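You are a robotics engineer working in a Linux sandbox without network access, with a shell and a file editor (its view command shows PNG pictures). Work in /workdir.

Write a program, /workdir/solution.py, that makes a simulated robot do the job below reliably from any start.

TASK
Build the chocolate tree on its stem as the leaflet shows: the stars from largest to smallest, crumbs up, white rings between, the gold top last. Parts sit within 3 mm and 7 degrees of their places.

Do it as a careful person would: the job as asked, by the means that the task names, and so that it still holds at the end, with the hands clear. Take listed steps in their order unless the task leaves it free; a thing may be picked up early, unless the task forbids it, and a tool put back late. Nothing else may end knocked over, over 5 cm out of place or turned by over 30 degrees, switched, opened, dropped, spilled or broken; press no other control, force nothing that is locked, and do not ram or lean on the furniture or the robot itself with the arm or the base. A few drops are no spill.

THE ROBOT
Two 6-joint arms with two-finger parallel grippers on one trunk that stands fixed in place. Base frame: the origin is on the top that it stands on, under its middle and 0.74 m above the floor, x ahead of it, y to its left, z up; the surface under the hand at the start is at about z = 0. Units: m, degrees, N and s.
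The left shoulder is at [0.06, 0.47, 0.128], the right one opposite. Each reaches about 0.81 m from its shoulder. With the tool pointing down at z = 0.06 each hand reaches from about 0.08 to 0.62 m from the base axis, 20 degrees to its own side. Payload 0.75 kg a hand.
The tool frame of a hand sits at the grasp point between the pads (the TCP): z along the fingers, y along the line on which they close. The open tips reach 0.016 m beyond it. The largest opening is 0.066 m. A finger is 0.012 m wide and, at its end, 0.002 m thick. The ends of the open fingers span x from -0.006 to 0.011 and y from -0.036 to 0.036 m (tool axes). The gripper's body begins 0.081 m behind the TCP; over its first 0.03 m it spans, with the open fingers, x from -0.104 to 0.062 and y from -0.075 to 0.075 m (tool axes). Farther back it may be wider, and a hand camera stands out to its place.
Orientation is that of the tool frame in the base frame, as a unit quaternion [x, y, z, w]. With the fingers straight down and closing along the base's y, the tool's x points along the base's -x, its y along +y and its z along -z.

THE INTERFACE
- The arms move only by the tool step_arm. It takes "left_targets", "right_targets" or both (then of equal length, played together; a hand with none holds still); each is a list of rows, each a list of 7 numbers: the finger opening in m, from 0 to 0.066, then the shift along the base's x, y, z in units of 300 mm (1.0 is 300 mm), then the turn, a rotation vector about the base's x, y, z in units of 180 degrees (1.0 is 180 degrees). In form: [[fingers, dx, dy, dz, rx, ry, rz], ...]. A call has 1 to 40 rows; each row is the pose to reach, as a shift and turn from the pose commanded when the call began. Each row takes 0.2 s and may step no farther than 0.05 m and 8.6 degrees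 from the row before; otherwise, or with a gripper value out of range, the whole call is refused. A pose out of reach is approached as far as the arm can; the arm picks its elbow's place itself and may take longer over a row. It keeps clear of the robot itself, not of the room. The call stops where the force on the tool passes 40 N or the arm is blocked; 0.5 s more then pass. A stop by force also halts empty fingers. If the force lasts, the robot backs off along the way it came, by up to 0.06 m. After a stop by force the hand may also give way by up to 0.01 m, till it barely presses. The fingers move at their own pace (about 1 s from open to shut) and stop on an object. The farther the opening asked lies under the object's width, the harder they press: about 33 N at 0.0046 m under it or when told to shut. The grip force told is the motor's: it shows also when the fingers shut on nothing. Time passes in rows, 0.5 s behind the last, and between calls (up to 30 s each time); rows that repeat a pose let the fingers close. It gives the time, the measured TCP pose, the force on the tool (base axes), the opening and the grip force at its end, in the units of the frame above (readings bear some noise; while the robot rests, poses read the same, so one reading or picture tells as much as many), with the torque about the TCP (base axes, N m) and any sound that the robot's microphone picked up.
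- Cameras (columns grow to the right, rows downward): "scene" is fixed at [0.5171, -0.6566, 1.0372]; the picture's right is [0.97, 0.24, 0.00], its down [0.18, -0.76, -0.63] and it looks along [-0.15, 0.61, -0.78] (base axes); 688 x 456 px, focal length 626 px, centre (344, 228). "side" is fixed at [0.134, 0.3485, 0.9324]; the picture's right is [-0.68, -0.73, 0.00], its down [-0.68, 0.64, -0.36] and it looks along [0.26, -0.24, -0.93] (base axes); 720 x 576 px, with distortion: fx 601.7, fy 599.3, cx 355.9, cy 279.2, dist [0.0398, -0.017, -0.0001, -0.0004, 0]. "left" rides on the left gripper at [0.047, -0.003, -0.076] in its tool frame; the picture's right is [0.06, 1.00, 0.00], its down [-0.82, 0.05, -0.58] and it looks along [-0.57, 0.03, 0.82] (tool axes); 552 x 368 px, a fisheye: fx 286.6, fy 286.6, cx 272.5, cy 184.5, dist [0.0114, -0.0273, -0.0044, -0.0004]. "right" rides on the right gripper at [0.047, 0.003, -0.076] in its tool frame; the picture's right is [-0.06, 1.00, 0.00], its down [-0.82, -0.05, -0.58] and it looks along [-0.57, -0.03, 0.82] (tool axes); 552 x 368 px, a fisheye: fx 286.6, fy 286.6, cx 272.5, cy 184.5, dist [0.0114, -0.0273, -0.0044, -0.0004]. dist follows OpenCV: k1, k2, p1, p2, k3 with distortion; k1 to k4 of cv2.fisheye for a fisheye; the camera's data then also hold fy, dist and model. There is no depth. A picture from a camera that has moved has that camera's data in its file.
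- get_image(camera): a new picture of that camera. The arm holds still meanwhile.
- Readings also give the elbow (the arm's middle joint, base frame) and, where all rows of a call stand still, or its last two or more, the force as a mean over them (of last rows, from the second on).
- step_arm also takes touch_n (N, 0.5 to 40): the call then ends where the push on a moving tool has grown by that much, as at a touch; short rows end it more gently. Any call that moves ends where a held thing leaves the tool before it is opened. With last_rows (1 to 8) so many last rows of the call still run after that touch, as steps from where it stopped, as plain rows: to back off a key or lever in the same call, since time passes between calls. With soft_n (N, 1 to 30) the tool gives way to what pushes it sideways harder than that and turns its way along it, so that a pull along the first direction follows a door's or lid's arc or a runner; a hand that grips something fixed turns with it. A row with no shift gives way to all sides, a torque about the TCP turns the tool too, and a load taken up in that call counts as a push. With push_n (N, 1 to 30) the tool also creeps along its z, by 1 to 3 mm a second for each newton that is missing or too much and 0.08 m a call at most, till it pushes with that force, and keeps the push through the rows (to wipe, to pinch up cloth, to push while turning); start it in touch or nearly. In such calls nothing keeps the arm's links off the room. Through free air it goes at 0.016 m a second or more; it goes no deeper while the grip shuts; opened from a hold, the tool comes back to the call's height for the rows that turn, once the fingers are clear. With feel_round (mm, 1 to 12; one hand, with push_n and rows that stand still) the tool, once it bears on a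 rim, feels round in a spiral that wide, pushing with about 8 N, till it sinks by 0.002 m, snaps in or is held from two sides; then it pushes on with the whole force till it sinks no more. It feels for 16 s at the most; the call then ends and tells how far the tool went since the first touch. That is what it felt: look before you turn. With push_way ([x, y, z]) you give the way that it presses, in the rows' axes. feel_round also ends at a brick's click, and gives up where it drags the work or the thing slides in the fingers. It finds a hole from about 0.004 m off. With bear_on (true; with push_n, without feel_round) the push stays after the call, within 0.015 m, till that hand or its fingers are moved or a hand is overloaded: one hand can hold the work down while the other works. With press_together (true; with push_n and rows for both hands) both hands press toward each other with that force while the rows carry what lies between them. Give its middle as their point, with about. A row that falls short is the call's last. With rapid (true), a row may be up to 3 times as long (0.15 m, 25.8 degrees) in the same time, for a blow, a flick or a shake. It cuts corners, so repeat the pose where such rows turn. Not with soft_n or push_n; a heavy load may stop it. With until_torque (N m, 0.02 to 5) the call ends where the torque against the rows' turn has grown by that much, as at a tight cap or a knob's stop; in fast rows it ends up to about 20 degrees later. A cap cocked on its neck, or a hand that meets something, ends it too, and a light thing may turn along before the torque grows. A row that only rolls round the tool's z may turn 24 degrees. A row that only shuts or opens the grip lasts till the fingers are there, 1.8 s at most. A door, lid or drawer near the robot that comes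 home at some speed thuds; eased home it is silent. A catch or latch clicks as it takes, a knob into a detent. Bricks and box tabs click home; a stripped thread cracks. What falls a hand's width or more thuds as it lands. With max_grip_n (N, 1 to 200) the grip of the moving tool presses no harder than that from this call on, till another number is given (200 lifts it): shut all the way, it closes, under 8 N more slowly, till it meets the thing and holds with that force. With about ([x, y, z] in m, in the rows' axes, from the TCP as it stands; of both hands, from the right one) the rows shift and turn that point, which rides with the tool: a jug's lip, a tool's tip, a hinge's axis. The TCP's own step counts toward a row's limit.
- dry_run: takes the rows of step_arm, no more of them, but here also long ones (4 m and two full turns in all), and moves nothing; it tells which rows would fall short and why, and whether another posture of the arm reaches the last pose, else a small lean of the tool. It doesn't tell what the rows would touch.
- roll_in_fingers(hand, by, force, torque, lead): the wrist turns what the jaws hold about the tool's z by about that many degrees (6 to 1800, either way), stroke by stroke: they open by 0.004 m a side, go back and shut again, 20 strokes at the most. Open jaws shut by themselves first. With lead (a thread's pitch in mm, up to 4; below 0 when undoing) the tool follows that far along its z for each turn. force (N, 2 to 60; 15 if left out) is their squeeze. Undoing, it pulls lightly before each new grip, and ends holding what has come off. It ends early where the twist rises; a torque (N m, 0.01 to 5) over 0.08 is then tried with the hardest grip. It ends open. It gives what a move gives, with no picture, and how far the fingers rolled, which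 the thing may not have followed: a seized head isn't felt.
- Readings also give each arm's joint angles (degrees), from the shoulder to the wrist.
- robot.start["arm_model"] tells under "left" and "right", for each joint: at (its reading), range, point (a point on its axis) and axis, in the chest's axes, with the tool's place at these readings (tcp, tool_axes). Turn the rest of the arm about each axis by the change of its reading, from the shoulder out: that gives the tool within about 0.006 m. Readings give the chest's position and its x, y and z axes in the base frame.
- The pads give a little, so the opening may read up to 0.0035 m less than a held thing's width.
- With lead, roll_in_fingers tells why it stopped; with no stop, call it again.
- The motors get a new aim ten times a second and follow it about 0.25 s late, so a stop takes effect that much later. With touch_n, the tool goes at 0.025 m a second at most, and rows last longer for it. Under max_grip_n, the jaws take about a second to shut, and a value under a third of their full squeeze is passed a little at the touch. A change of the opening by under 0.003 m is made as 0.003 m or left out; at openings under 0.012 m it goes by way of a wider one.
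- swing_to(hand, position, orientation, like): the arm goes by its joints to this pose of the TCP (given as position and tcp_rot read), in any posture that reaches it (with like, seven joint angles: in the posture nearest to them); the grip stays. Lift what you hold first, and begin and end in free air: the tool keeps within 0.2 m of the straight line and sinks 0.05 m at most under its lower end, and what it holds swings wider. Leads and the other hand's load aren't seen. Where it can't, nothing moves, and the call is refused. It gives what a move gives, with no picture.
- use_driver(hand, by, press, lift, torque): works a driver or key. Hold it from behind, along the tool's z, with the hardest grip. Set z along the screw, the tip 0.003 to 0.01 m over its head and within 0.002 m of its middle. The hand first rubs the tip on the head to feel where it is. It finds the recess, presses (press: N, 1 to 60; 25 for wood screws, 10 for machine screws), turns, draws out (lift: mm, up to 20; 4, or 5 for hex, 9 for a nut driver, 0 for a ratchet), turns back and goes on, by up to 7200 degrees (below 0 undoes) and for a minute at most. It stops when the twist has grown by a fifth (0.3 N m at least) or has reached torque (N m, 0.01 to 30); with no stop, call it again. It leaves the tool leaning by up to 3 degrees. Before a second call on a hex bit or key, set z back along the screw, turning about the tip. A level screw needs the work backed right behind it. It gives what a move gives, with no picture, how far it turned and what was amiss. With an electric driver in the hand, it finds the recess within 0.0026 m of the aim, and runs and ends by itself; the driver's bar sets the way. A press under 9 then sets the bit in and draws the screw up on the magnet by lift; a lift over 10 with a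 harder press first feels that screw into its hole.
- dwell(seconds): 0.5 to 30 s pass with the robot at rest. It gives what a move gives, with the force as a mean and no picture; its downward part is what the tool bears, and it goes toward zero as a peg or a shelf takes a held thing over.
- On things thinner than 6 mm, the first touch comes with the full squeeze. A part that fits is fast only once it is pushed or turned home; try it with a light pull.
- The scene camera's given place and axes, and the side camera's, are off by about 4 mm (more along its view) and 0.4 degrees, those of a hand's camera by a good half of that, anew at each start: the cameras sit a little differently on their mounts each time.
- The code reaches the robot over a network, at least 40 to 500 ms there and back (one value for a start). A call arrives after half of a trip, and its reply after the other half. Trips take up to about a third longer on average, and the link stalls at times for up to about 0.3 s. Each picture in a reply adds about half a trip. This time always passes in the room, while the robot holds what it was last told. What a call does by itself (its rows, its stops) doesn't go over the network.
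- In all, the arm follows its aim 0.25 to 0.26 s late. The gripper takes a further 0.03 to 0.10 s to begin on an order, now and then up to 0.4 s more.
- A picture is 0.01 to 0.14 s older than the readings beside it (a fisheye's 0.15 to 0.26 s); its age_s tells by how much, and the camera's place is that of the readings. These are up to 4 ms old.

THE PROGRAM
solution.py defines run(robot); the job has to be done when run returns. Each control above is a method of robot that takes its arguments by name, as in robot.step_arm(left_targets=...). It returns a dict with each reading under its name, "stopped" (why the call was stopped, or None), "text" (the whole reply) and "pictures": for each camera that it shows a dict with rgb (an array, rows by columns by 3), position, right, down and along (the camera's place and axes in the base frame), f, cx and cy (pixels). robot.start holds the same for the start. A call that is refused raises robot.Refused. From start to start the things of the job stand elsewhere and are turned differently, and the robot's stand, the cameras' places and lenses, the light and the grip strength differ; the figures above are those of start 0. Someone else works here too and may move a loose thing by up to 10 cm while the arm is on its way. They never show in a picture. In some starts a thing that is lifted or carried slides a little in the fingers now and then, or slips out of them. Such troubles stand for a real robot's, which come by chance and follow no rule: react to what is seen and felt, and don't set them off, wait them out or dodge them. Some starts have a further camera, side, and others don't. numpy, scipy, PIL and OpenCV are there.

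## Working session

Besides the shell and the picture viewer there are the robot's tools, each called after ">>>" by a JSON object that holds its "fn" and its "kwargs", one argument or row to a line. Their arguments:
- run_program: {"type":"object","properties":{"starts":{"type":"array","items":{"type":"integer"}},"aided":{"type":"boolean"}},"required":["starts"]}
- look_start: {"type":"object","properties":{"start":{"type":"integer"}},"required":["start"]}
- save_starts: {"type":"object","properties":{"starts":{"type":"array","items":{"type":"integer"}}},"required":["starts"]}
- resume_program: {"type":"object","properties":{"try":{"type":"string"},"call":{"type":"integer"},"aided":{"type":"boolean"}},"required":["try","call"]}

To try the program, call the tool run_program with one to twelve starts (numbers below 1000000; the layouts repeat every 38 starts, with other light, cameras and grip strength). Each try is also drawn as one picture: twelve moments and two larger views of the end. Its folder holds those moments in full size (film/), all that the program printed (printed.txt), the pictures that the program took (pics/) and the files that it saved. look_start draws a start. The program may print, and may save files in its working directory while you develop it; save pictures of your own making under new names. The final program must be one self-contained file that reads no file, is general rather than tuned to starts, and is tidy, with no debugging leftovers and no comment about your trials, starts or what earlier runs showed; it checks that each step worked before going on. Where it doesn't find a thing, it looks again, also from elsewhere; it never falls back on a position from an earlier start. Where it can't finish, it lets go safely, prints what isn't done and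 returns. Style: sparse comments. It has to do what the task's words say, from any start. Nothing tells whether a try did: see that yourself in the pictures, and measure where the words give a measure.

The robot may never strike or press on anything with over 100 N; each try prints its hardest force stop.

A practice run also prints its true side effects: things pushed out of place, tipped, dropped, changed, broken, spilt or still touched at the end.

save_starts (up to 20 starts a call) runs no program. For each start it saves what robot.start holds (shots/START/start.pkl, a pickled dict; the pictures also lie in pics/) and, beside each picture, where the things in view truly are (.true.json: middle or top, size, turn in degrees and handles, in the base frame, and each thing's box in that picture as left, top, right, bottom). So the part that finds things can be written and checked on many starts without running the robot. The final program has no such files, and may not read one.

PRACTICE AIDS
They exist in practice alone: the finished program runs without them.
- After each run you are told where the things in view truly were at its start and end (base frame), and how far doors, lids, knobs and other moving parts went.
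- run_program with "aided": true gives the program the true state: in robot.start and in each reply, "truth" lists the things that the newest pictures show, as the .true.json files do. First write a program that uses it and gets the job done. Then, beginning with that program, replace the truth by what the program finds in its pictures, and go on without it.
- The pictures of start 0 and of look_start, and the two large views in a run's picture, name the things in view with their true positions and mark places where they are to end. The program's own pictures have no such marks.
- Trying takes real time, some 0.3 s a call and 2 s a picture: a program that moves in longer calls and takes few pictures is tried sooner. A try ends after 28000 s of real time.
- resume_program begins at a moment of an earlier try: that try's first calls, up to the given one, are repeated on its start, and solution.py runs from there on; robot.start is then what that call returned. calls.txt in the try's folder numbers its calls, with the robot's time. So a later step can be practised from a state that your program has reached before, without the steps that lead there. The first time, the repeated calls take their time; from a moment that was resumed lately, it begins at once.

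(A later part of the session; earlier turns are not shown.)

```bash
cd /workdir; sed -n 1,520p solution.py
```

```text
"""Builds the chocolate tree: each part is found, gripped and threaded under the eye of a hand camera."""
from dataclasses import dataclass, replace
from itertools import product

import cv2
import numpy as np
from scipy.ndimage import gaussian_filter1d
from scipy.optimize import least_squares
from scipy.spatial import ConvexHull
from scipy.spatial.transform import Rotation

MM = 0.001
DEG = np.pi / 180
inv = np.linalg.inv
norm = np.linalg.norm


# ---------------------------------------------------------------- geometry

def pose(position=(0, 0, 0), rotation=np.eye(3)):
    T = np.eye(4)
    T[:3, :3], T[:3, 3] = rotation, position
    return T


def framed(position, axes):
    return pose(position, Rotation.from_matrix(np.column_stack(axes)).as_matrix())


def shift(x=0.0, y=0.0, z=0.0):
    return pose((x, y, z))


def twist(x):
    return pose(x[:3], cv2.Rodrigues(np.array(x[3:], float))[0])


def turn(x=0.0, y=0.0, z=0.0):
    return twist((0, 0, 0, x, y, z))


def flat(x, y, yaw, z=0.0):
    return shift(x, y, z) @ turn(z=yaw)


def rotvec(T):
    return Rotation.from_matrix(T[:3, :3]).as_rotvec()


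def gap(a, b):
    """The shift and the turn, in base axes, that take pose a to pose b."""
    return np.r_[b[:3, 3] - a[:3, 3], rotvec(b @ inv(a))]


def apply(T, points):
    return points @ T[:3, :3].T + T[:3, 3]


def wrap(angle, period=2 * np.pi):
    return (angle + period / 2) % period - period / 2


def yaw_of(T):
    return np.arctan2(-T[0, 1], T[1, 1])


def upright(T):
    return shift(*T[:3, 3]) @ turn(z=yaw_of(T))


def lean_of(T):
    return np.arccos(np.clip(T[2, 2], -1, 1))


def apart(a, b):
    return norm(a[:2, 3] - b[:2, 3])


def spread(x, y, z, rx, ry, rz):
    """Standard deviations of a pose, given in millimetres and degrees."""
    return np.array([x * MM, y * MM, z * MM, rx * DEG, ry * DEG, rz * DEG])


# ---------------------------------------------------------------- the things, as convex pieces

TABLE, CHOCOLATE, RED, WHITE, GOLD, BLACK = range(6)
FINGERTIP = np.array([.0037, 0, .017])
OPEN = .066
STEM_TIP = .146
DOME_TOP = .030


def lathe(profile, sides=36):
    a = np.linspace(0, 2 * np.pi, sides, endpoint=False)
    return np.vstack([np.c_[r * np.cos(a), r * np.sin(a), np.full(sides, z)] for r, z in profile])


def prism(outline, low, high):
    return np.array([(x, y, z) for z in (low, high) for x, y in outline])


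def moved(T, pieces):
    return [(colour, apply(T, corners)) for colour, corners in pieces]


def corners_of(pieces):
    return np.vstack([corners for _, corners in pieces])


class Obstacles:
    def __init__(self, pieces):
        planes = [np.unique(ConvexHull(corners).equations.round(5), axis=0) for _, corners in pieces]
        self.planes, self.firsts = np.vstack(planes), np.cumsum([0, *map(len, planes[:-1])])

    def room(self, points):
        """How far the points stay clear of the pieces, at least."""
        return np.maximum.reduceat(self.planes[:, :3] @ points.T + self.planes[:, 3:], self.firsts).min()


@dataclass(eq=False)
class Grip:
    pinch: tuple    # where the fingertips go, in the part's frame
    width: float    # of the part there
    opening: float
    tilts: tuple    # of the hand, best first
    threads: bool = True    # whether the part can be put on the stem with this grip
    last_tilt: float = 0.0  # from which a fallen part, let go, settles right way up


@dataclass(eq=False)
class Kind:
    name: str
    pieces: list
    radius: float
    height: float
    period: float = 0.0     # it looks the same after this turn; 0 if round
    grips: tuple = ()
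    fallen: bool = False


def star(name, radius, *grips):
    shoulder = radius - .009
    bar = prism([(radius, 0), (shoulder, .008), (-shoulder, .008),
                 (-radius, 0), (-shoulder, -.008), (shoulder, -.008)], 0, .010)
    pieces = [(CHOCOLATE, apply(turn(z=k * 60 * DEG), bar)) for k in range(3)]
    return Kind(name + ' star', pieces, radius, .0108, 60 * DEG, grips)


def by_arm(distance, *tilts):
    return Grip((-distance, 0, .002), .016, .028, tilts)


def by_notches(width, threads=True):
    return Grip((0, 0, .002), width, min(OPEN, width + .019), (-8, 0, 8, 16), threads)


def fallen(kind, lying, period, *grips):
    pieces = moved(lying, kind.pieces)
    corners = corners_of(pieces)
    return Kind(kind.name, pieces, norm(corners[:, :2], axis=1).max(), corners[:, 2].max(), period, grips, True)


def flipped(kind, x, width, opening, last_tilt):
    return fallen(kind, np.eye(4), kind.period, Grip((x, 0, .004), width, opening, (-32, -22), False, last_tilt))


def gold_top():
    point = np.array([(x, y, z) for y in (-.0044, .0044)
                      for x, z in ((0, 0), (.006, .0083), (0, .0206), (-.006, .0083))])
    pieces = [(GOLD, lathe([(.011, 0), (.011, .015), (.0045, .022)]))]
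    pieces += [(GOLD, apply(shift(z=.030) @ turn(y=k * 72 * DEG), point)) for k in range(5)]
    return Kind('gold top', pieces, .020, .051, 180 * DEG, (Grip((0, 0, .025), .009, .030, (-8, 0, 8, 16)),))


def stem(low, high=STEM_TIP):
    heights = [z for z in (low, .140, high) if low <= z <= high]
    profile = [(np.interp(z, (.140, STEM_TIP), (.005, .002)), z) for z in heights]
    return [(CHOCOLATE, lathe(profile, 20))] if high > low + .002 else []


def fingers(opening, length=1.0):
    """The fingers in the tool frame, from their tips back; the root covers all that lies behind it."""
    tip = np.array([(8.5, 0, 17), (8.5, 3, 17), (-1.1, 0, 17), (-1.1, 3, 17)])
    root = np.array([(24.5, 7.4, -60), (24.5, 33.8, -60), (-28.6, 7.4, -60), (-28.6, 90, -60)])
    wedge = np.vstack([tip, tip + (root - tip) * length]) * MM + (0, opening / 2, 0)
    return [(BLACK, wedge), (BLACK, wedge * (1, -1, 1))]


STAND = Kind('stem', [(RED, prism([(.065, .065), (-.065, .065), (-.065, -.065), (.065, -.065)], .001, .010)),
                      (CHOCOLATE, lathe([(.034, .010), (.034, .0155), (.025, .0290)]))], .092, .010, 90 * DEG)

# The leaflet is known by its two red prints; its frame is at the middle of its foot.
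LEAFLET_SLOPE = 63 * DEG
LEAFLET = Kind('leaflet', moved(turn(y=-LEAFLET_SLOPE), [
    (RED, prism([(.0185, -.155), (.0875, -.155), (.0875, -.0865), (.0185, -.0865)], 0, .0001)),
    (RED, prism([(.035, .076), (.0185, .036), (.041, .0075), (.054, .045)], 0, .0001))]), .21, .265)
LEAFLET_BULK = [(WHITE, np.array([(x, y, z) for y in (-.213, .213)
                                  for x, z in ((-.004, 0), (.133, .268), (.2, .268), (.2, 0))]))]
TRUNK_AND_SHOULDERS = [(BLACK, lathe([(radius, 0), (radius, top)], 16) + (x, y, 0)) for x, y, radius, top in (
    (0, 0, .058, .08), (-.02, 0, .035, 1), (.06, .47, .11, .02), (.06, .47, .085, .2),
    (.06, -.47, .11, .02), (.06, -.47, .085, .2))]

LARGEST = star('largest', .058, by_arm(.042, 13, 20), by_notches(.056, threads=False))
LARGE = star('large', .050, by_arm(.037, 11, 20), by_notches(.056, threads=False))
MEDIUM = star('medium', .042, by_arm(.032, 4, 12, 20), by_notches(.056, threads=False))
SMALL = star('small', .034, by_notches(.052))
SMALLEST = star('smallest', .027, by_notches(.043))
STARS = (LARGEST, LARGE, MEDIUM, SMALL, SMALLEST)
RING = Kind('white ring', [(WHITE, lathe([(.0143, 0), (.0143, .012)]))], .014, .012,
            grips=(Grip((0, 0, .005), .028, .042, (-6, 0, 8, 16, 26)),))
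TOP = gold_top()

BY_THE_FOOT = Grip((-.012, 0, .009), .023, .044, (-32, -24, 0), False, 56)

# The wrong ways in which each part can come to lie.
FALLEN = {
    LARGEST: [flipped(LARGEST, .040, .016, .028, 90)],
    LARGE: [flipped(LARGE, .034, .016, .028, 90)],
    MEDIUM: [flipped(MEDIUM, .029, .016, .026, 88)],
    SMALL: [flipped(SMALL, .013, .058, OPEN, 80)],
    SMALLEST: [flipped(SMALLEST, .010, .046, .062, 80)],
    RING: [fallen(RING, shift(-.006, 0, .014) @ turn(y=90 * DEG), 180 * DEG,
                  Grip((0, 0, .011), .028, .042, (-22, -10, 2), False, 46))],
    TOP: [fallen(TOP, shift(-.020, 0, .0135) @ turn(y=100 * DEG) @ turn(z=90 * DEG), 360 * DEG, BY_THE_FOOT),
          fallen(TOP, shift(-.020, 0, .011) @ turn(y=76 * DEG), 360 * DEG, BY_THE_FOOT)]}

# The leaflet's order, each part with its turn against the plate's left-right axis.
ORDER = [(LARGEST, 0), (RING, 0), (LARGE, 30), (RING, 0), (MEDIUM, 0),
         (RING, 0), (SMALL, 30), (RING, 0), (SMALLEST, 0), (TOP, 0)]


# ---------------------------------------------------------------- pictures

SHADES = np.array([(1, 1, 1), (.10, .06, .06), (.50, .05, .06), (1.0, .95, .65), (.55, .30, .03), (.04, .04, .04)])


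def yellowness(rgb):
    return rgb @ (1, .6, -1.6) / (rgb[..., 0] + .03)


def contrast(inner, outer, fine):
    """Weights on linear RGB and on yellowness that rise by about one from the outer colour to the inner."""
    pair = {inner, outer}
    step = np.r_[SHADES[inner] - SHADES[outer], yellowness(SHADES[inner]) - yellowness(SHADES[outer])]
    weights = step * (1, 1, 1, 0)
    if pair == {WHITE, TABLE} and fine:
        weights = np.array([1, .6, -1.6, 0])
    elif pair in ({WHITE, TABLE}, {GOLD, TABLE}):
        weights = np.array([0, 0, 0, 1])
    elif pair == {RED, TABLE}:
        weights = np.array([.4, -1, -.3, 0])
    elif pair == {CHOCOLATE, RED}:
        weights = np.array([1, -.5, -.5, 0])
    return weights / (weights @ step)


CONTRAST = {fine: np.array([[contrast(a, b, fine) if a != b else np.zeros(4) for b in range(6)] for a in range(6)])
            for fine in (False, True)}


@dataclass
class Fit:
    pose: np.ndarray
    score: float    # share of the expected outline that was found
    points: int


class View:
    """A fisheye picture, balanced to the table's white, and the pose it was taken from."""

    def __init__(self, picture, tool, mount, opening, joints):
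        self.focal = np.array([picture['f'], picture.get('fy', picture['f'])])
        self.centre = np.array([picture['cx'], picture['cy']])
        self.dist = picture['dist']
        rgb = np.asarray(picture['rgb'], np.float32)
        blue = rgb[..., 2]
        low, high = np.percentile(blue, (75, 95))
        self.rgb = rgb / rgb[(blue >= low) & (blue <= high)].mean(0)
        self.linear = self.rgb ** 2.2
        rows, cols = np.indices(blue.shape)
        self.rim = np.hypot(cols - self.centre[0], rows - self.centre[1]) > 275
        self.rim[:2] = self.rim[-2:] = self.rim[:, :2] = self.rim[:, -2:] = True
        self.mount, self.opening, self.joints = mount, opening, joints
        self.stand_at(tool)

    def stand_at(self, tool):
        self.tool = tool
        self.eye = (tool @ self.mount)[:3, 3]
        self.to_camera = inv(tool @ self.mount)
        self.blocked = self.rim.astype(np.uint8)
        for _, corners in moved(tool, fingers(self.opening)):
            self.paint(self.blocked, self.outline(corners)[1], 1)

    def project(self, points):
        p = apply(self.to_camera, points)
        r = np.hypot(p[..., 0], p[..., 1]) + 1e-12
        angle = np.arctan2(r, p[..., 2])
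        bent = angle * np.polyval([*self.dist[3::-1], 1], angle ** 2)
        return p[..., :2] * (bent / r)[..., None] * self.focal + self.centre

    def outline(self, corners, step=2.5):
        """Points along a convex piece's outline: in space, in the picture, and their outward normals."""
        rays = corners - self.eye
        ahead = (rays / norm(rays, axis=1)[:, None]).mean(0)
        across = np.cross(self.to_camera[1, :3], ahead)
        plane = np.c_[rays @ across, rays @ np.cross(ahead, across)] / np.maximum(rays @ ahead, 1e-4)[:, None]
        order = cv2.convexHull(plane.astype(np.float32), returnPoints=False)[:, 0]
        hull = corners[np.r_[order, order[0]]]
        length = np.r_[0, np.cumsum(norm(np.diff(self.project(hull), axis=0), axis=1))]
        count = max(12, int(length[-1] / step))
        t = np.interp((np.arange(count) + .5) * length[-1] / count, length, np.arange(len(hull)))
        i = t.astype(int)
        side = hull[i + 1] - hull[i]
        points = hull[i] + side * (t - i)[:, None]
        pixels = self.project(points)
        along = self.project(points + side * 1e-3) - pixels
        return points, pixels, np.c_[along[:, 1], -along[:, 0]] / (norm(along, axis=1)[:, None] + 1e-12)

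    @staticmethod
    def paint(image, pixels, value):
        cv2.fillPoly(image, [np.round(pixels * 16).astype(np.int32)], int(value), shift=4)

    @staticmethod
    def at(image, pixels):
        i = np.clip(np.round(pixels).astype(int), 0, (image.shape[1] - 1, image.shape[0] - 1))
        return image[i[..., 1], i[..., 0]]

    def expected_edges(self, pieces, others, fine=True):
        """The parts of the pieces' outline that show against another colour."""
        scene = pieces + others
        outlines = [self.outline(corners) for _, corners in scene]
        order = np.argsort([corners[:, 2].mean() for _, corners in scene])
        layers = np.zeros(self.rim.shape, np.uint8)
        for layer, k in enumerate(order, 1):
            self.paint(layers, outlines[k][1], layer)
        layers[self.blocked > 0] = len(scene) + 1
        colours = np.array([TABLE, *(scene[k][0] for k in order), BLACK])
        found = []
        for layer, k in enumerate(order, 1):
            if k < len(pieces):
                points, pixels, normals = outlines[k]
                inner, near, far = (self.at(layers, pixels + d * normals) for d in (-2, 1.5, 4))
                keep = ((near < layer) & (far < layer) & (colours[near] == colours[far])
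                        & (colours[near] != scene[k][0]) & (colours[inner] == scene[k][0]))
                weights = CONTRAST[fine][scene[k][0], colours[near[keep]]]
                found.append((points[keep], pixels[keep], normals[keep], weights))
        return [np.concatenate(column) for column in zip(*found)]

    def find_edges(self, pixels, normals, weights, reach):
        """How far out along each normal the edge lies, and how strong it is."""
        t = np.arange(-reach - 2.5, reach + 2.6, .5)
        line = pixels[:, None] + normals[:, None] * t[:, None]
        sideways = (normals[:, ::-1] * (-1, 1))[:, None]
        colours = sum(cv2.remap(self.linear, np.float32(line + k * sideways), None, cv2.INTER_LINEAR,
                                borderMode=cv2.BORDER_REPLICATE) for k in (-1, 0, 1)) / 3

        def fall(values):
            """Sharp steps count; a shadow's soft edge does not."""
            sharp, soft = (gaussian_filter1d(values, blur, axis=1, order=1, mode='nearest') for blur in (1.6, 6))
            return 3 * (soft - sharp)

        brightness = np.maximum(gaussian_filter1d(colours[..., 0], 8, axis=1), .15)
        slope = fall(np.einsum('ijk,ik->ij', colours, weights[:, :3])) / brightness
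        slope += fall(yellowness(colours) * weights[:, 3:])
        slope[self.at(self.blocked, line) > 0] = 0
        slope, t = slope[:, 4:-4], t[4:-4]
        peak = 1 + np.argmax((slope * np.exp(-.3 * (t / reach) ** 2))[:, 1:-1], axis=1)
        before, top, after = (slope[np.arange(len(peak)), peak + k] for k in (-1, 0, 1))
        return t[peak] + np.clip(.25 * (before - after) / np.minimum(before - 2 * top + after, -1e-9), -.5, .5), top

    def fit(self, pieces, guess, sigma, reach=8.0, others=()):
        """Moves the pieces from the guessed pose, as far as sigma allows, till their outline lies on the picture's."""
        x = np.zeros(6)
        reaches = [*np.geomspace(reach, 2.5, 2 + int(np.log(reach / 2.5) / .35)), 2.5]
        for reach in reaches:
            T = guess @ twist(x)
            points, pixels, normals, weights = self.expected_edges(moved(T, pieces), list(others), reach < 3)
            if len(points) < 8:
                return Fit(guess, 0.0, 0)
            offsets, strength = self.find_edges(pixels, normals, weights, reach)
            edges, points = pixels + normals * offsets[:, None], apply(inv(T), points)

            def misses(x):
                return ((self.project(apply(guess @ twist(x), points)) - edges) * normals).sum(1)

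            slopes = np.column_stack([(misses(x + 1e-6 * e) - misses(x)) / 1e-6 for e in np.eye(6)])
            for _ in range(3):
                miss = misses(x)
                trust = np.clip(strength / .15, 0, 1) / (1 + (miss / max(.7, reach / 4)) ** 2)
                x = x - np.linalg.solve(slopes.T @ (slopes * trust[:, None]) + np.diag(sigma ** -2.0),
                                        slopes.T @ (trust * miss) + x / sigma ** 2)
        return Fit(guess @ twist(x), float(np.mean((abs(misses(x)) < 1) & (strength > .06))), len(points))

    def drift(self, pieces, before, after, others):
        """By how many pixels the visible outline moves from one pose to the other."""
        points, pixels, _, _ = self.expected_edges(moved(after, pieces), list(others))
        return norm((pixels - self.project(apply(before @ inv(after), points))).sum(0)) / max(len(points), 1)

    def true_mount(self):
        """The camera's pose in the tool frame, told by where the fingertips show."""
        self.blocked = self.rim.astype(np.uint8)
        tool, whole = self.tool, moved(self.tool, fingers(self.opening))
        for reach in (14, 5):
            tool = self.fit(fingers(self.opening, .45), tool, spread(3, 3, 3, .2, .2, .2), reach, whole).pose
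            whole = moved(tool, fingers(self.opening))
        self.stand_at(self.tool)
        return inv(tool) @ self.tool @ self.mount


# ---------------------------------------------------------------- finding things

@dataclass(eq=False)
class Thing:
    kind: Kind
    pose: np.ndarray
    score: float = 1.0

    def pieces(self):
        return moved(self.pose, self.kind.pieces)


class Overhead:
    """A view redrawn as a map of the table."""
    CELL = .002

    def __init__(self, view, middle, half):
        self.view = view
        ticks = np.arange(-half, half, self.CELL)
        x, y = np.meshgrid(middle[0] + ticks, middle[1] + ticks)
        self.points = np.dstack([x, y, np.full_like(x, .008)])
        pixels = np.float32(view.project(self.points))
        rays = self.points - view.eye
        self.valid = (view.at(view.blocked, pixels) == 0) & (norm(rays[..., :2], axis=2) < -1.5 * rays[..., 2])
        self.valid = np.float32(cv2.erode(np.uint8(self.valid), np.ones((3, 3))))
        r, g, b = cv2.split(cv2.remap(cv2.GaussianBlur(view.rgb, (0, 0), .6), pixels, None, cv2.INTER_LINEAR) + .02)
        self.light = np.log(r)
        self.red = (r > 1.9 * g) & (r > .3) & (self.valid > 0)
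        self.gold = (g > 1.7 * b) & (r > .3) & (r > g) & (r < 1.8 * g) & (self.valid > 0)
        self.cream = np.clip(np.log((r + g) / 2 / b), -.1, .3) * (r < 1.3 * g)

    def disc(self, radius, size):
        n = int(size / self.CELL)
        return np.float32(np.hypot(*np.mgrid[-n:n + 1, -n:n + 1]) * self.CELL <= radius)

    def likeness(self, image, shapes, window):
        """For each shape, its correlation with the image at each place, and the contrast it finds there."""
        def total(values, mask):
            return cv2.filter2D(values * self.valid, -1, mask, borderType=cv2.BORDER_CONSTANT)

        count = np.maximum(total(np.float32(1), window), 1)
        mean = total(image, window) / count
        scatter = np.sqrt(np.maximum(total(image ** 2, window) / count - mean ** 2, 1e-5))
        seen = count > .7 * window.sum()
        for shape in shapes:
            share = np.clip(total(np.float32(1), shape) / count, .05, .95)
            step = seen * (total(image, shape) / count - mean * share) / (share * (1 - share))
            yield step * np.sqrt(share * (1 - share)) / scatter, step

    def peaks(self, score, least):
        rows, cols = np.nonzero((score == cv2.dilate(score, np.ones((13, 13)))) & (score > least))
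        return sorted(zip(rows, cols), key=lambda cell: -score[cell])[:8]

    def blobs(self, mask, bridge, least, most):
        mask = cv2.morphologyEx(np.uint8(mask), cv2.MORPH_OPEN, np.ones((2, 2)))
        count, labels = cv2.connectedComponents(cv2.dilate(mask, np.uint8(self.disc(bridge / 2, bridge / 2))))
        found = (self.points[labels * mask == k][:, :2] for k in range(1, count))
        return [points for points in found if least < len(points) * self.CELL ** 2 < most]

    def star_guesses(self, kind):
        window = self.disc(kind.radius + .005, kind.radius + .005)
        yaws, shapes = np.arange(0, 60, 7.5) * DEG, []
        for yaw in yaws:
            shapes.append(np.zeros_like(window))
            for _, corners in moved(turn(z=yaw), kind.pieces):
                View.paint(shapes[-1], corners[:6, :2] * .95 / self.CELL + len(window) // 2, 1)
        scores = np.array([np.where(step > .25, like, 0) for like, step in self.likeness(-self.light, shapes, window)])
        return [[flat(*self.points[cell][:2], yaws[scores[:, cell[0], cell[1]].argmax()])]
                for cell in self.peaks(scores.max(0), .62)]

    def ring_guesses(self):
        hole, body, window = (self.disc(radius, .021) for radius in (.005, .014, .021))
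        (like, step), = self.likeness(self.cream, [body - hole], window - hole)
        (_, depth), = self.likeness(-self.light, [hole], self.disc(.011, .021))
        score = np.where((step > .04) & (cv2.dilate(depth, np.ones((3, 3))) > .1), like, 0)
        return [[flat(*self.points[cell][:2], 0)] for cell in self.peaks(score, .5)]

    def fallen_ring_guesses(self):
        (like, step), = self.likeness(self.cream, [self.disc(.011, .026)], self.disc(.026, .026))
        return [[flat(*self.raised(self.points[cell][None, :2], .014), yaw * DEG) for yaw in range(0, 180, 30)]
                for cell in self.peaks(np.where(step > .04, like, 0), .5)]

    def raised(self, blob, height):
        """Where a blob's middle is if it lies at this height."""
        eye = self.view.eye
        return eye[:2] + (blob.mean(0) - eye[:2]) * (eye[2] - height) / (eye[2] - .008)

    def top_guesses(self, kind):
        return [[flat(*self.raised(blob, kind.height / 2), yaw) for yaw in np.arange(0, kind.period - DEG, 30 * DEG)]
                for blob in self.blobs(self.gold, .008, .0003, .004)]

    def leaflet_guesses(self):
        square = LEAFLET.pieces[0][1].mean(0)
        return [[flat(*self.raised(blob, square[2]), yaw * DEG) @ shift(*-square[:2]) for yaw in (-15, 0, 15)]
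                for blob in self.blobs(self.red, .012, .0006, .008)]

    def stand_guesses(self):
        boxes = [cv2.minAreaRect(np.float32(blob)) for blob in self.blobs(self.red, .024, .002, .025)]
        return [[flat(*middle, angle * DEG)] for middle, sides, angle in boxes if .09 < min(sides) and max(sides) < .18]

    def guesses(self, kind):
        """For each place where the kind seems to be, some poses to begin a fit with."""
        if kind in STARS:
            return self.star_guesses(kind)
        if kind.name == TOP.name:
            return self.top_guesses(kind)
        if kind.name == RING.name:
            return self.fallen_ring_guesses() if kind.fallen else self.ring_guesses()
        return self.stand_guesses() if kind is STAND else self.leaflet_guesses()
```

```bash
cd /workdir; sed -n 520,980p solution.py
```

```text
def shows_crumbs(view, kind, T):
    """Whether a star has green specks on its arms; a view too poor to tell counts as yes."""
    along, across = np.meshgrid(np.arange(.012, kind.radius - .005, .0007), np.arange(-.005, .005, .0007))
    arm = np.c_[along.ravel(), across.ravel(), np.full(along.size, kind.height)]
    pixels = view.project(np.vstack([apply(T @ turn(z=k * 60 * DEG), arm) for k in range(6)]))
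    clear = view.at(view.blocked, pixels) == 0
    if clear.mean() < .6 or norm(T[:3, 3] - view.eye) > .24:
        return True
    green = view.at(cv2.GaussianBlur(view.rgb, (0, 0), .9), pixels[clear]) @ (-.5, 1, -.5)
    return np.percentile(green, 98) - np.median(green) > .04


def shows_hole(view, T):
    hole, face = (view.at(view.rgb[..., 0], view.project(apply(T, lathe([(radius, RING.height)], 12))))
                  for radius in (.003, .0095))
    return np.median(hole) < .75 * np.median(face)


def fit_part(view, kind, guesses, others):
    """The part, as it lies, that best fits one of the guessed poses; or None."""
    place, yaw = guesses[0][:3, 3], 12 if kind.period else .01
    scale = view.focal[0] / norm(place - view.eye)
    reach, enough = 3 + .005 * scale, max(15, kind.radius * scale * (kind in STARS))
    others = [piece for piece in others if norm(piece[1].mean(0) - place) < .11 + kind.radius]
    fits = [view.fit(kind.pieces, guess, spread(6, 6, 3, .4, .4, yaw), reach, others) for guess in guesses]
    fit = max(fits, key=lambda other: other.score)
    if kind in STARS and .3 < fit.score < .8:
        aslant = view.fit(kind.pieces, fit.pose, spread(6, 6, 8, 12, 12, yaw), reach, others)
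        if aslant.score > fit.score + .2 and lean_of(aslant.pose) < 35 * DEG:
            fit = aslant
    if fit.score <= .6 or fit.points < enough or not -.015 < fit.pose[2, 3] < .03:
        return None
    if kind is RING and not shows_hole(view, fit.pose):
        return None
    if kind in STARS and not shows_crumbs(view, kind, fit.pose):
        return Thing(FALLEN[kind][0], fit.pose, fit.score)
    return Thing(kind, fit.pose, fit.score - .04 * kind.fallen)


def find_parts(view, kinds, middle, half, others, expected=None):
    """The loose parts of these kinds, fallen or not, that the view shows in a square about the middle."""
    overhead = Overhead(view, middle, half)
    found = []
    for kind in kinds + [lying for kind in kinds if kind not in STARS for lying in FALLEN[kind]]:
        places = overhead.guesses(kind)
        if expected and (expected.kind is kind or kind in STARS and expected.kind.name == kind.name):
            places.append([expected.pose])
        found += filter(None, (fit_part(view, kind, guesses, others) for guesses in places))
    found.sort(key=lambda thing: (thing.kind in FALLEN[RING], -thing.score))
    return [thing for k, thing in enumerate(found) if all(apart(thing.pose, other.pose) > .02 for other in found[:k])]


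def find_leaflet(views):
    fits = []
    for view in views:
        for guesses in Overhead(view, view.eye, .45).guesses(LEAFLET):
            fits += [view.fit(LEAFLET.pieces, guess, spread(20, 20, 2, .4, .4, 12), 14) for guess in guesses]
    fits = [fit for fit in fits if fit.score > .65 and fit.points > 40]
    return max(fits, key=lambda fit: fit.points * (fit.score - .5)).pose if fits else None


class Tree:
    """The stem on its plate with the parts that are on it. Its x axis runs from right to left."""

    def __init__(self):
        self.pose = None
        self.stack = []     # things, posed in the tree's frame

    def height(self):
        return DOME_TOP + sum(thing.kind.height for thing in self.stack)

    def seat(self):
        return flat(0, 0, ORDER[len(self.stack)][1] * DEG, self.height())

    def askew(self, limit):
        """The parts that are turned out of their places by more than the limit, each with its error."""
        errors = [(part, wrap(yaw_of(part.pose) - angle * DEG, kind.period))
                  for part, (kind, angle) in zip(self.stack, ORDER) if kind.period]
        return [(part, error) for part, error in errors if abs(error) > limit]

    def pieces(self, around=None, stack=None):
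        """Its shape; a part around the stem, posed in the tree's frame, hides a stretch of that."""
        stack = self.stack if stack is None else stack
        pieces = STAND.pieces + [piece for part in stack for piece in part.pieces()]
        top = max((part.pose[2, 3] + part.kind.height for part in stack), default=DOME_TOP)
        if around is None:
            return pieces + stem(top)
        low = around.pose[2, 3]
        return pieces + stem(top, min(low, STEM_TIP)) + stem(low + around.kind.height)

    def find(self, view, others=()):
        """Its pose wherever the view shows it, or None."""
        former = 90 * DEG if self.pose is None else yaw_of(self.pose)
        fits = []
        for guess, in Overhead(view, view.eye, .45).guesses(STAND):
            fit = Fit(flat(*guess[:2, 3], former + wrap(yaw_of(guess) - former, STAND.period)), 0, 0)
            for reach in (20, 8):
                fit = view.fit(self.pieces(), fit.pose, spread(20, 20, 20, 4, 4, 8), reach, others)
            if fit.score > .7 and fit.points > 100 and lean_of(fit.pose) < 10 * DEG and abs(fit.pose[2, 3]) < .05:
                fits.append(fit)
        return max(fits, key=lambda fit: fit.score).pose if fits else None


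# ---------------------------------------------------------------- the arms

JOINTS = [0, 1, 3, 4, 5, 6]
PLAY = np.array([1.0, 3.0, 1.6, 1.6, 1.6, 1.6]) * DEG
CRUISE = .200   # height of the hand's underside on the way from place to place


class Trouble(Exception):
    """A step did not go as it should."""


def hand(position, heading, tilt):
    """The tool's pose with its fingertips at this position; the camera looks along the heading."""
    return shift(*position) @ turn(z=heading) @ turn(y=np.pi - tilt) @ shift(*-FINGERTIP)


def grasp_of(grip, tilt):
    """The tool's pose in the part's frame."""
    return hand(grip.pinch, 0, tilt * DEG)


def gripper_points(opening):
    """Points on the fingers and on the gripper's body, in the tool frame."""
    def grid(xs, ys, zs):
        return np.array(np.meshgrid(xs, ys, zs)).reshape(3, -1).T

    points = [grid(np.linspace(-.025, .025, 3), np.linspace(-.075, .075, 11), [-.081, -.11]),
              grid(np.linspace(-.104, -.06, 4), np.linspace(-.03, .03, 5), [-.10, -.14]),
              grid([.04, .062], [-.018, 0, .018], [-.07, -.10]),
              grid([-.04, 0, .04], [-.04, 0, .04], [-.14, -.18, -.22])]
    for t in (0, .07, .15, .25, .4, .55, .7, .87):
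        sides = opening / 2 + np.array([0, .003 + .026 * t])
        points.append(grid([-.0011 - .0275 * t, .0085 + .016 * t], [*sides, *-sides], [.017 - .077 * t]))
    return np.vstack(points)


class Arm:
    """One arm with its camera. Its poses are true ones: the readings with the joints' offsets allowed for."""

    def __init__(self, robot, name):
        self.robot, self.name = robot, name
        model, chest = robot.start['arm_model'][name], np.array(robot.start['chest position'])
        self.axes, self.pivots = np.array(model['axis'])[JOINTS], np.array(model['point'])[JOINTS] + chest
        self.zero, self.limits = np.radians(model['at'])[JOINTS], np.radians(model['range'])[JOINTS]
        self.tool_at_zero = framed(model['tcp'] + chest, model['tool_axes'])
        self.side = np.sign(self.pivots[0, 1])
        self.heading = -50 * DEG * self.side
        self.offsets = np.zeros(6)
        self.jaws = OPEN
        self.held = None    # a thing, posed in the tool frame
        self.grip = None
        self.take(robot.start)
        picture = robot.start['pictures'][name]
        camera = framed(picture['position'], [picture[key] for key in ('right', 'down', 'along')])
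        self.mount = inv(self.reading) @ camera

    def take(self, reply):
        rotation = Rotation.from_quat(reply[self.name + '_tcp_rot']).as_matrix()
        self.reading = pose(reply[self.name + '_position'], rotation)
        self.opening = reply[self.name + '_gripper_width']
        self.joints = np.radians(reply[self.name + '_joint angles'])[JOINTS]
        self.joints = self.solve(self.reading, self.joints)

    @property
    def tool(self):
        return self.chain(self.joints + self.offsets)[0]

    def chain(self, joints):
        """The tool's pose and its Jacobian."""
        T, axes, pivots = np.eye(4), [], []
        for axis, pivot, angle in zip(self.axes, self.pivots, joints - self.zero):
            axes.append(T[:3, :3] @ axis)
            pivots.append(apply(T, pivot))
            link = turn(*axis * angle)
            link[:3, 3] = pivot - link[:3, :3] @ pivot
            T = T @ link
        T = T @ self.tool_at_zero
        return T, np.c_[np.cross(axes, T[:3, 3] - pivots), axes].T

    def bearing(self, T):
        return np.arctan2(*(T[:3, 3] - self.pivots[0])[1::-1])

    def solve(self, T, joints=None):
        """Joint angles that bring the tool as near to T as they can."""
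        if joints is None:
            swing = self.bearing(T) - self.bearing(self.tool_at_zero)
            roll = self.heading_of(T) - self.heading_of(self.tool_at_zero) - swing
            joints = self.zero + (swing * self.axes[0, 2], 0, 0, 0, 0, roll * self.axes[5, 2])
        for _ in range(25):
            reached, jacobian = self.chain(joints)
            step = np.linalg.solve(jacobian.T @ jacobian + 1e-5 * np.eye(6), jacobian.T @ gap(reached, T))
            joints = np.clip(joints + step / max(1, abs(step).max() / .4), *self.limits.T)
            if abs(step).max() < 1e-4:
                break
        return joints

    def heading_of(self, T):
        return self.bearing(T) + wrap(yaw_of(T) - self.bearing(T))

    def wrist(self, T):
        return apply(T @ inv(self.tool_at_zero), self.pivots[4])

    def forearm(self, T):
        upper_arm = self.chain(np.r_[self.solve(T)[:2], self.zero[2:]])[0] @ inv(self.tool_at_zero)
        return np.linspace(apply(upper_arm, self.pivots[2]), self.wrist(T), 12)

    def outline(self):
        """Points on the hand and on what it holds, in the tool frame."""
        return np.vstack([gripper_points(OPEN), *([corners_of(self.held.pieces())] if self.held else [])])

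    def strain(self, T):
        """How awkward the pose is for this arm; infinite if it is out of reach."""
        joints = self.solve(T)
        room = np.minimum(joints - self.offsets - self.limits[:, 0], self.limits[:, 1] - joints + self.offsets)
        if norm(gap(self.chain(joints)[0], T)) > .002 or room.min() < 4 * DEG or joints[2] < 28 * DEG:
            return np.inf
        _, _, elbow, _, pitch, roll = joints / DEG
        return (roll / 90) ** 2 + (max(0, 55 - elbow) / 12) ** 2 + (max(0, 35 - pitch) / 10) ** 2

    def way(self, a, b, pace):
        """Poses from a to b, easing in and out; the wrist turns the way that keeps it in range."""
        start, swing = self.heading_of(a), self.heading_of(b) - self.heading_of(a)
        unswung = turn(z=-start) @ a
        lean = rotvec(turn(z=-start - swing) @ b @ inv(unswung))
        count = int(max(norm(b[:3, 3] - a[:3, 3]) / pace, (abs(swing) + norm(lean)) / (5 * DEG))) + 2
        return [pose(a[:3, 3] + t * (b - a)[:3, 3], (turn(z=start + t * swing) @ turn(*t * lean) @ unswung)[:3, :3])
                for t in .5 - .5 * np.cos(np.pi * np.arange(1, count + 1) / count)]

    def play_rows(self, rows):
        try:
            reply = self.robot.step_arm(**{self.name + '_targets': np.array(rows, float).tolist()})
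        except self.robot.Refused as refusal:
            raise Trouble(f'the {self.name} arm refused a move: {refusal}')
        self.take(reply)
        if reply['stopped']:
            raise Trouble(f'the {self.name} arm stopped: {reply["stopped"]}')

    def follow(self, waypoints, pace):
        """Goes through the given joint readings, in straight lines."""
        path = [self.reading]
        for joints in waypoints:
            path += self.way(path[-1], self.chain(joints)[0], pace)
        path.append(path[-1])
        for k in range(0, len(path) - 1, 30):
            self.play_rows([[self.jaws, *gap(path[k], T) / np.repeat((.3, np.pi), 3)] for T in path[k + 1:k + 31]])

    def joints_for(self, T):
        return self.solve(self.within_reach(T)) - self.offsets

    def move(self, *goals, pace=.028):
        self.follow([self.joints_for(T) for T in goals], pace)

    def settle(self, T, tries=1):
        """Comes to T with every joint turning as it does on the way down, so that its play is taken up."""
        joints = self.joints_for(T)
        down = np.linalg.solve(self.chain(joints)[1], (0, 0, -.010, 0, 0, 0))
        down[:3] = abs(down[:3])
        run_up = np.where(down > -.03 * DEG, 1, -1) * np.clip(abs(down), PLAY, 6 * DEG)
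        for _ in range(tries):
            self.follow([joints - run_up, joints], .008)
            off = gap(self.tool, T)
            if norm(off[:2]) < .001 and abs(off[2]) < .0025:
                break

    def sink(self, point, goal, within):
        """Lowers a point that rides with the tool to the goal in short steps. False if something holds it up."""
        owed = 0.0
        for _ in range(12):
            before = apply(self.tool, point)
            step = goal - before
            if step[2] > -within or owed > (.005 if step[2] > -.003 else .014):
                break
            step[2] = max(-.015, step[2] * (.8 if step[2] < -.003 else 1))
            self.move(shift(*step) @ self.tool, pace=.006)
            owed += apply(self.tool, point)[2] - before[2] - step[2]
        arrived = apply(self.tool, point)[2] < goal[2] + within + .002
        if owed > .012:
            self.move(shift(z=owed - .006) @ self.tool, pace=.006)
        return arrived

    def within_reach(self, T):
        """T, drawn in toward the shoulder if the arm would be near straight."""
        wrist = self.wrist(T) - self.pivots[1]
        longest = .975 * (norm(self.pivots[2] - self.pivots[1]) + norm(self.pivots[4] - self.pivots[2]))
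        most = np.sqrt(max(longest ** 2 - wrist[2] ** 2, 0))
        return shift(*wrist[:2] * min(0, most / norm(wrist[:2]) - 1)) @ T

    def lifted(self, T, height):
        """The pose above T with the hand and its load at least this high."""
        rise = height - apply(T, self.outline())[:, 2].min()
        return self.within_reach(shift(z=rise) @ T) if rise > 0 else T

    def set_jaws(self, opening):
        self.jaws = opening
        self.play_rows([[opening, 0, 0, 0, 0, 0, 0]] * 2)

    def holds(self):
        return self.held is not None and .6 * self.grip.width < self.opening < self.grip.width + .008

    def let_go(self, opening=None):
        self.held = None
        self.set_jaws(opening or min(OPEN, self.grip.opening + .002))

    def look(self):
        picture = self.robot.get_image(camera=self.name)['pictures'][self.name]
        return View(picture, self.tool, self.mount, self.opening, self.joints)

    def load(self, view):
        return moved(view.tool, self.held.pieces()) if self.held else []

    def watching(self, point, heading, tilt, height):
        """The pose, with the fingertips at this height, that shows the point clear of the fingers."""
        T = hand((0, 0, height), heading, tilt * DEG)
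        eye, ray = (T @ self.mount)[:3, 3], T[:3, :3] @ (-.34, 0, .94)
        return shift(*(point - eye - ray * (point[2] - eye[2]) / ray[2])) @ T


def calibrate(sightings):
    """Finds the joints' offsets from sightings (arm, view, the tree's pose in it).

    Returns the tree's pose and whether all sightings agree on it.
    """
    arms = list(dict.fromkeys(arm for arm, _, _ in sightings))
    seen = [(arms.index(arm), view.joints, inv(view.tool) @ T) for arm, view, T in sightings]

    def misses(x):
        offsets = x[3:].reshape(-1, 6)
        gaps = [gap(arms[k].chain(joints + offsets[k])[0], flat(*x[:3]) @ inv(T)) for k, joints, T in seen]
        return np.r_[(gaps / spread(2, 2, 2, .4, .4, .5)).ravel(), (offsets / DEG / (2, 2, 2, 5, 5, 5)).ravel()]

    first = np.median([(*T[:2, 3], yaw_of(T)) for _, _, T in sightings], axis=0)
    x = least_squares(misses, np.r_[first, np.zeros(6 * len(arms))], loss='soft_l1', x_scale=.01).x
    x = least_squares(misses, x, loss='cauchy', f_scale=2, x_scale=.01).x
    for arm, offsets in zip(arms, x[3:].reshape(-1, 6)):
        arm.offsets = offsets
    return flat(*x[:3]), abs(misses(x)[:6 * len(seen)]).max() < 6


# ---------------------------------------------------------------- the job

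PALM = -.066    # in the tool frame; the stem's tip must stay short of it
FIRM = spread(.5, .3, .3, .3, .3, .5)
SLIDES = [shift(x=6 * MM), shift(x=-6 * MM), shift(z=-4 * MM), *(turn(y=swing * DEG) for swing in (-12, 0, 12))]
SWINGS = [turn(y=swing * DEG) for swing in (-48, -36, -24, 24)]
PATIENCE = 14   # steps spent on one part at most
ROUND_THE_STEM = ((-45, -10, .22), (0, 10, .18), (45, -10, .22), (45, 15, .17), (0, -12, .2), (-45, 15, .17))
FURTHER_LOOKOUTS = ((.38, .42, -30), (.33, .28, -45), (.24, .1, -50), (.16, .1, -100), (.14, .24, -120))


def lowest(part):
    """How far down the stem a part can be taken that has this pose in the tool frame."""
    length = (PALM - part[2, 3]) / part[2, 2]
    passes_in_front = part[0, 3] + length * part[0, 2] > .060
    return 0.0 if passes_in_front else STEM_TIP - length


def tipped(kind, grip, grasp):
    """The pose, over the spot where it is to lie, in which a fallen part is let go."""
    tool = hand((0, 0, 0), 0, grip.last_tilt * DEG)
    part, points = apply(tool @ inv(grasp), corners_of(kind.pieces)), apply(tool, gripper_points(grip.opening))
    body = points[norm(points, axis=1) > .05]
    return shift(z=-min(part[:, 2].min(), body[:, 2].min() - .012)) @ tool @ inv(grasp)


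@dataclass
class Plan:
    cost: float
    arm: Arm = None
    thing: Thing = None
    grip: Grip = None
    grasp: np.ndarray = None    # the tool's pose in the thing's frame
    pick_turn: float = 0.0      # of the thing's frame, by its symmetry
    release: np.ndarray = None  # its pose as it is set down, if it is not to go on the stem yet


def cheapest(plans):
    return min(plans, key=lambda plan: plan.cost, default=Plan(np.inf))


class Builder:
    def __init__(self, robot):
        self.arms = [Arm(robot, 'left'), Arm(robot, 'right')]
        self.tree = Tree()
        self.oriented = False
        self.leaflet = []   # its bulk
        self.fixed = Obstacles(TRUNK_AND_SHOULDERS)
        self.loose = []
        self.aim = None     # the tool's pose in the grasp or placing that is under way
        self.failed = []    # such poses that came to nothing
        self.ghosts = []    # things that a close look did not find
        self.tries = 0      # at the stem with the present hold

    # ---- getting about

    def tree_pieces(self):
        return moved(self.tree.pose, self.tree.pieces())

    def obstacles(self, skip=None):
        loose = [piece for thing in self.loose if thing is not skip for piece in thing.pieces()]
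        return Obstacles(TRUNK_AND_SHOULDERS + self.leaflet + self.tree_pieces() + loose)

    def travel(self, arm, T):
        """Up, across over all things and round the leaflet, and down to T."""
        above = arm.within_reach(shift(z=.015) @ T)
        start, end = arm.lifted(arm.tool, CRUISE), arm.lifted(above, CRUISE)
        way, detour = arm.way(start, end, .03), []
        if self.leaflet:
            leaflet, points = Obstacles(self.leaflet), arm.outline()
            for back in (0, .05, .1, .15):
                middle = shift(x=-back) @ way[(len(way) - 1) // 2]
                path = arm.way(start, middle, .03) + arm.way(middle, end, .03)
                if all(leaflet.room(apply(step, points)) > .02 for step in path):
                    detour = [middle] if back else []
                    break
        arm.move(start, *detour, end, above)
        arm.settle(T)

    def lookouts(self, arm):
        ys = (.44, .33, .22, .11) if arm.side > 0 else (-.36, -.25, -.14, -.03)
        return [arm.within_reach(hand((.25, y, .28), -90 * DEG * arm.side, -10 * DEG)) for y in ys]

    def park(self, arm):
        spot = self.lookouts(arm)[0]
        if apart(arm.tool, spot) > .03:
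            self.travel(arm, spot)

    def use(self, arm):
        for other in self.arms:
            if other is not arm:
                self.park(other)

    # ---- looking round

    def look_from(self, arm, poses):
        self.use(arm)
        views = []
        for T in poses:
            T = arm.within_reach(T)
            if np.isfinite(arm.strain(T)) and self.fixed.room(apply(T, arm.outline())) > .02:
                self.travel(arm, T)
                views.append((arm, arm.look()))
        return views

    def look_further(self):
        return [view for arm in self.arms for view in self.look_from(arm, [
            hand((x, y * arm.side, .29), heading * DEG * arm.side, -8 * DEG) for x, y, heading in FURTHER_LOOKOUTS])]

    def sightings(self, views):
        return [(arm, view, T) for arm, view in views if (T := self.tree.find(view, arm.load(view))) is not None]

    def learn_mount(self, arm):
        found = self.look_from(arm, self.lookouts(arm))
        change = np.median([gap(arm.mount, view.true_mount()) for _, view in found], axis=0)
        arm.mount = shift(*change[:3]) @ pose(arm.mount[:3, 3], (turn(*change[3:]) @ arm.mount)[:3, :3])
        for _, view in found:
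            view.mount = arm.mount
            view.stand_at(view.tool)
```

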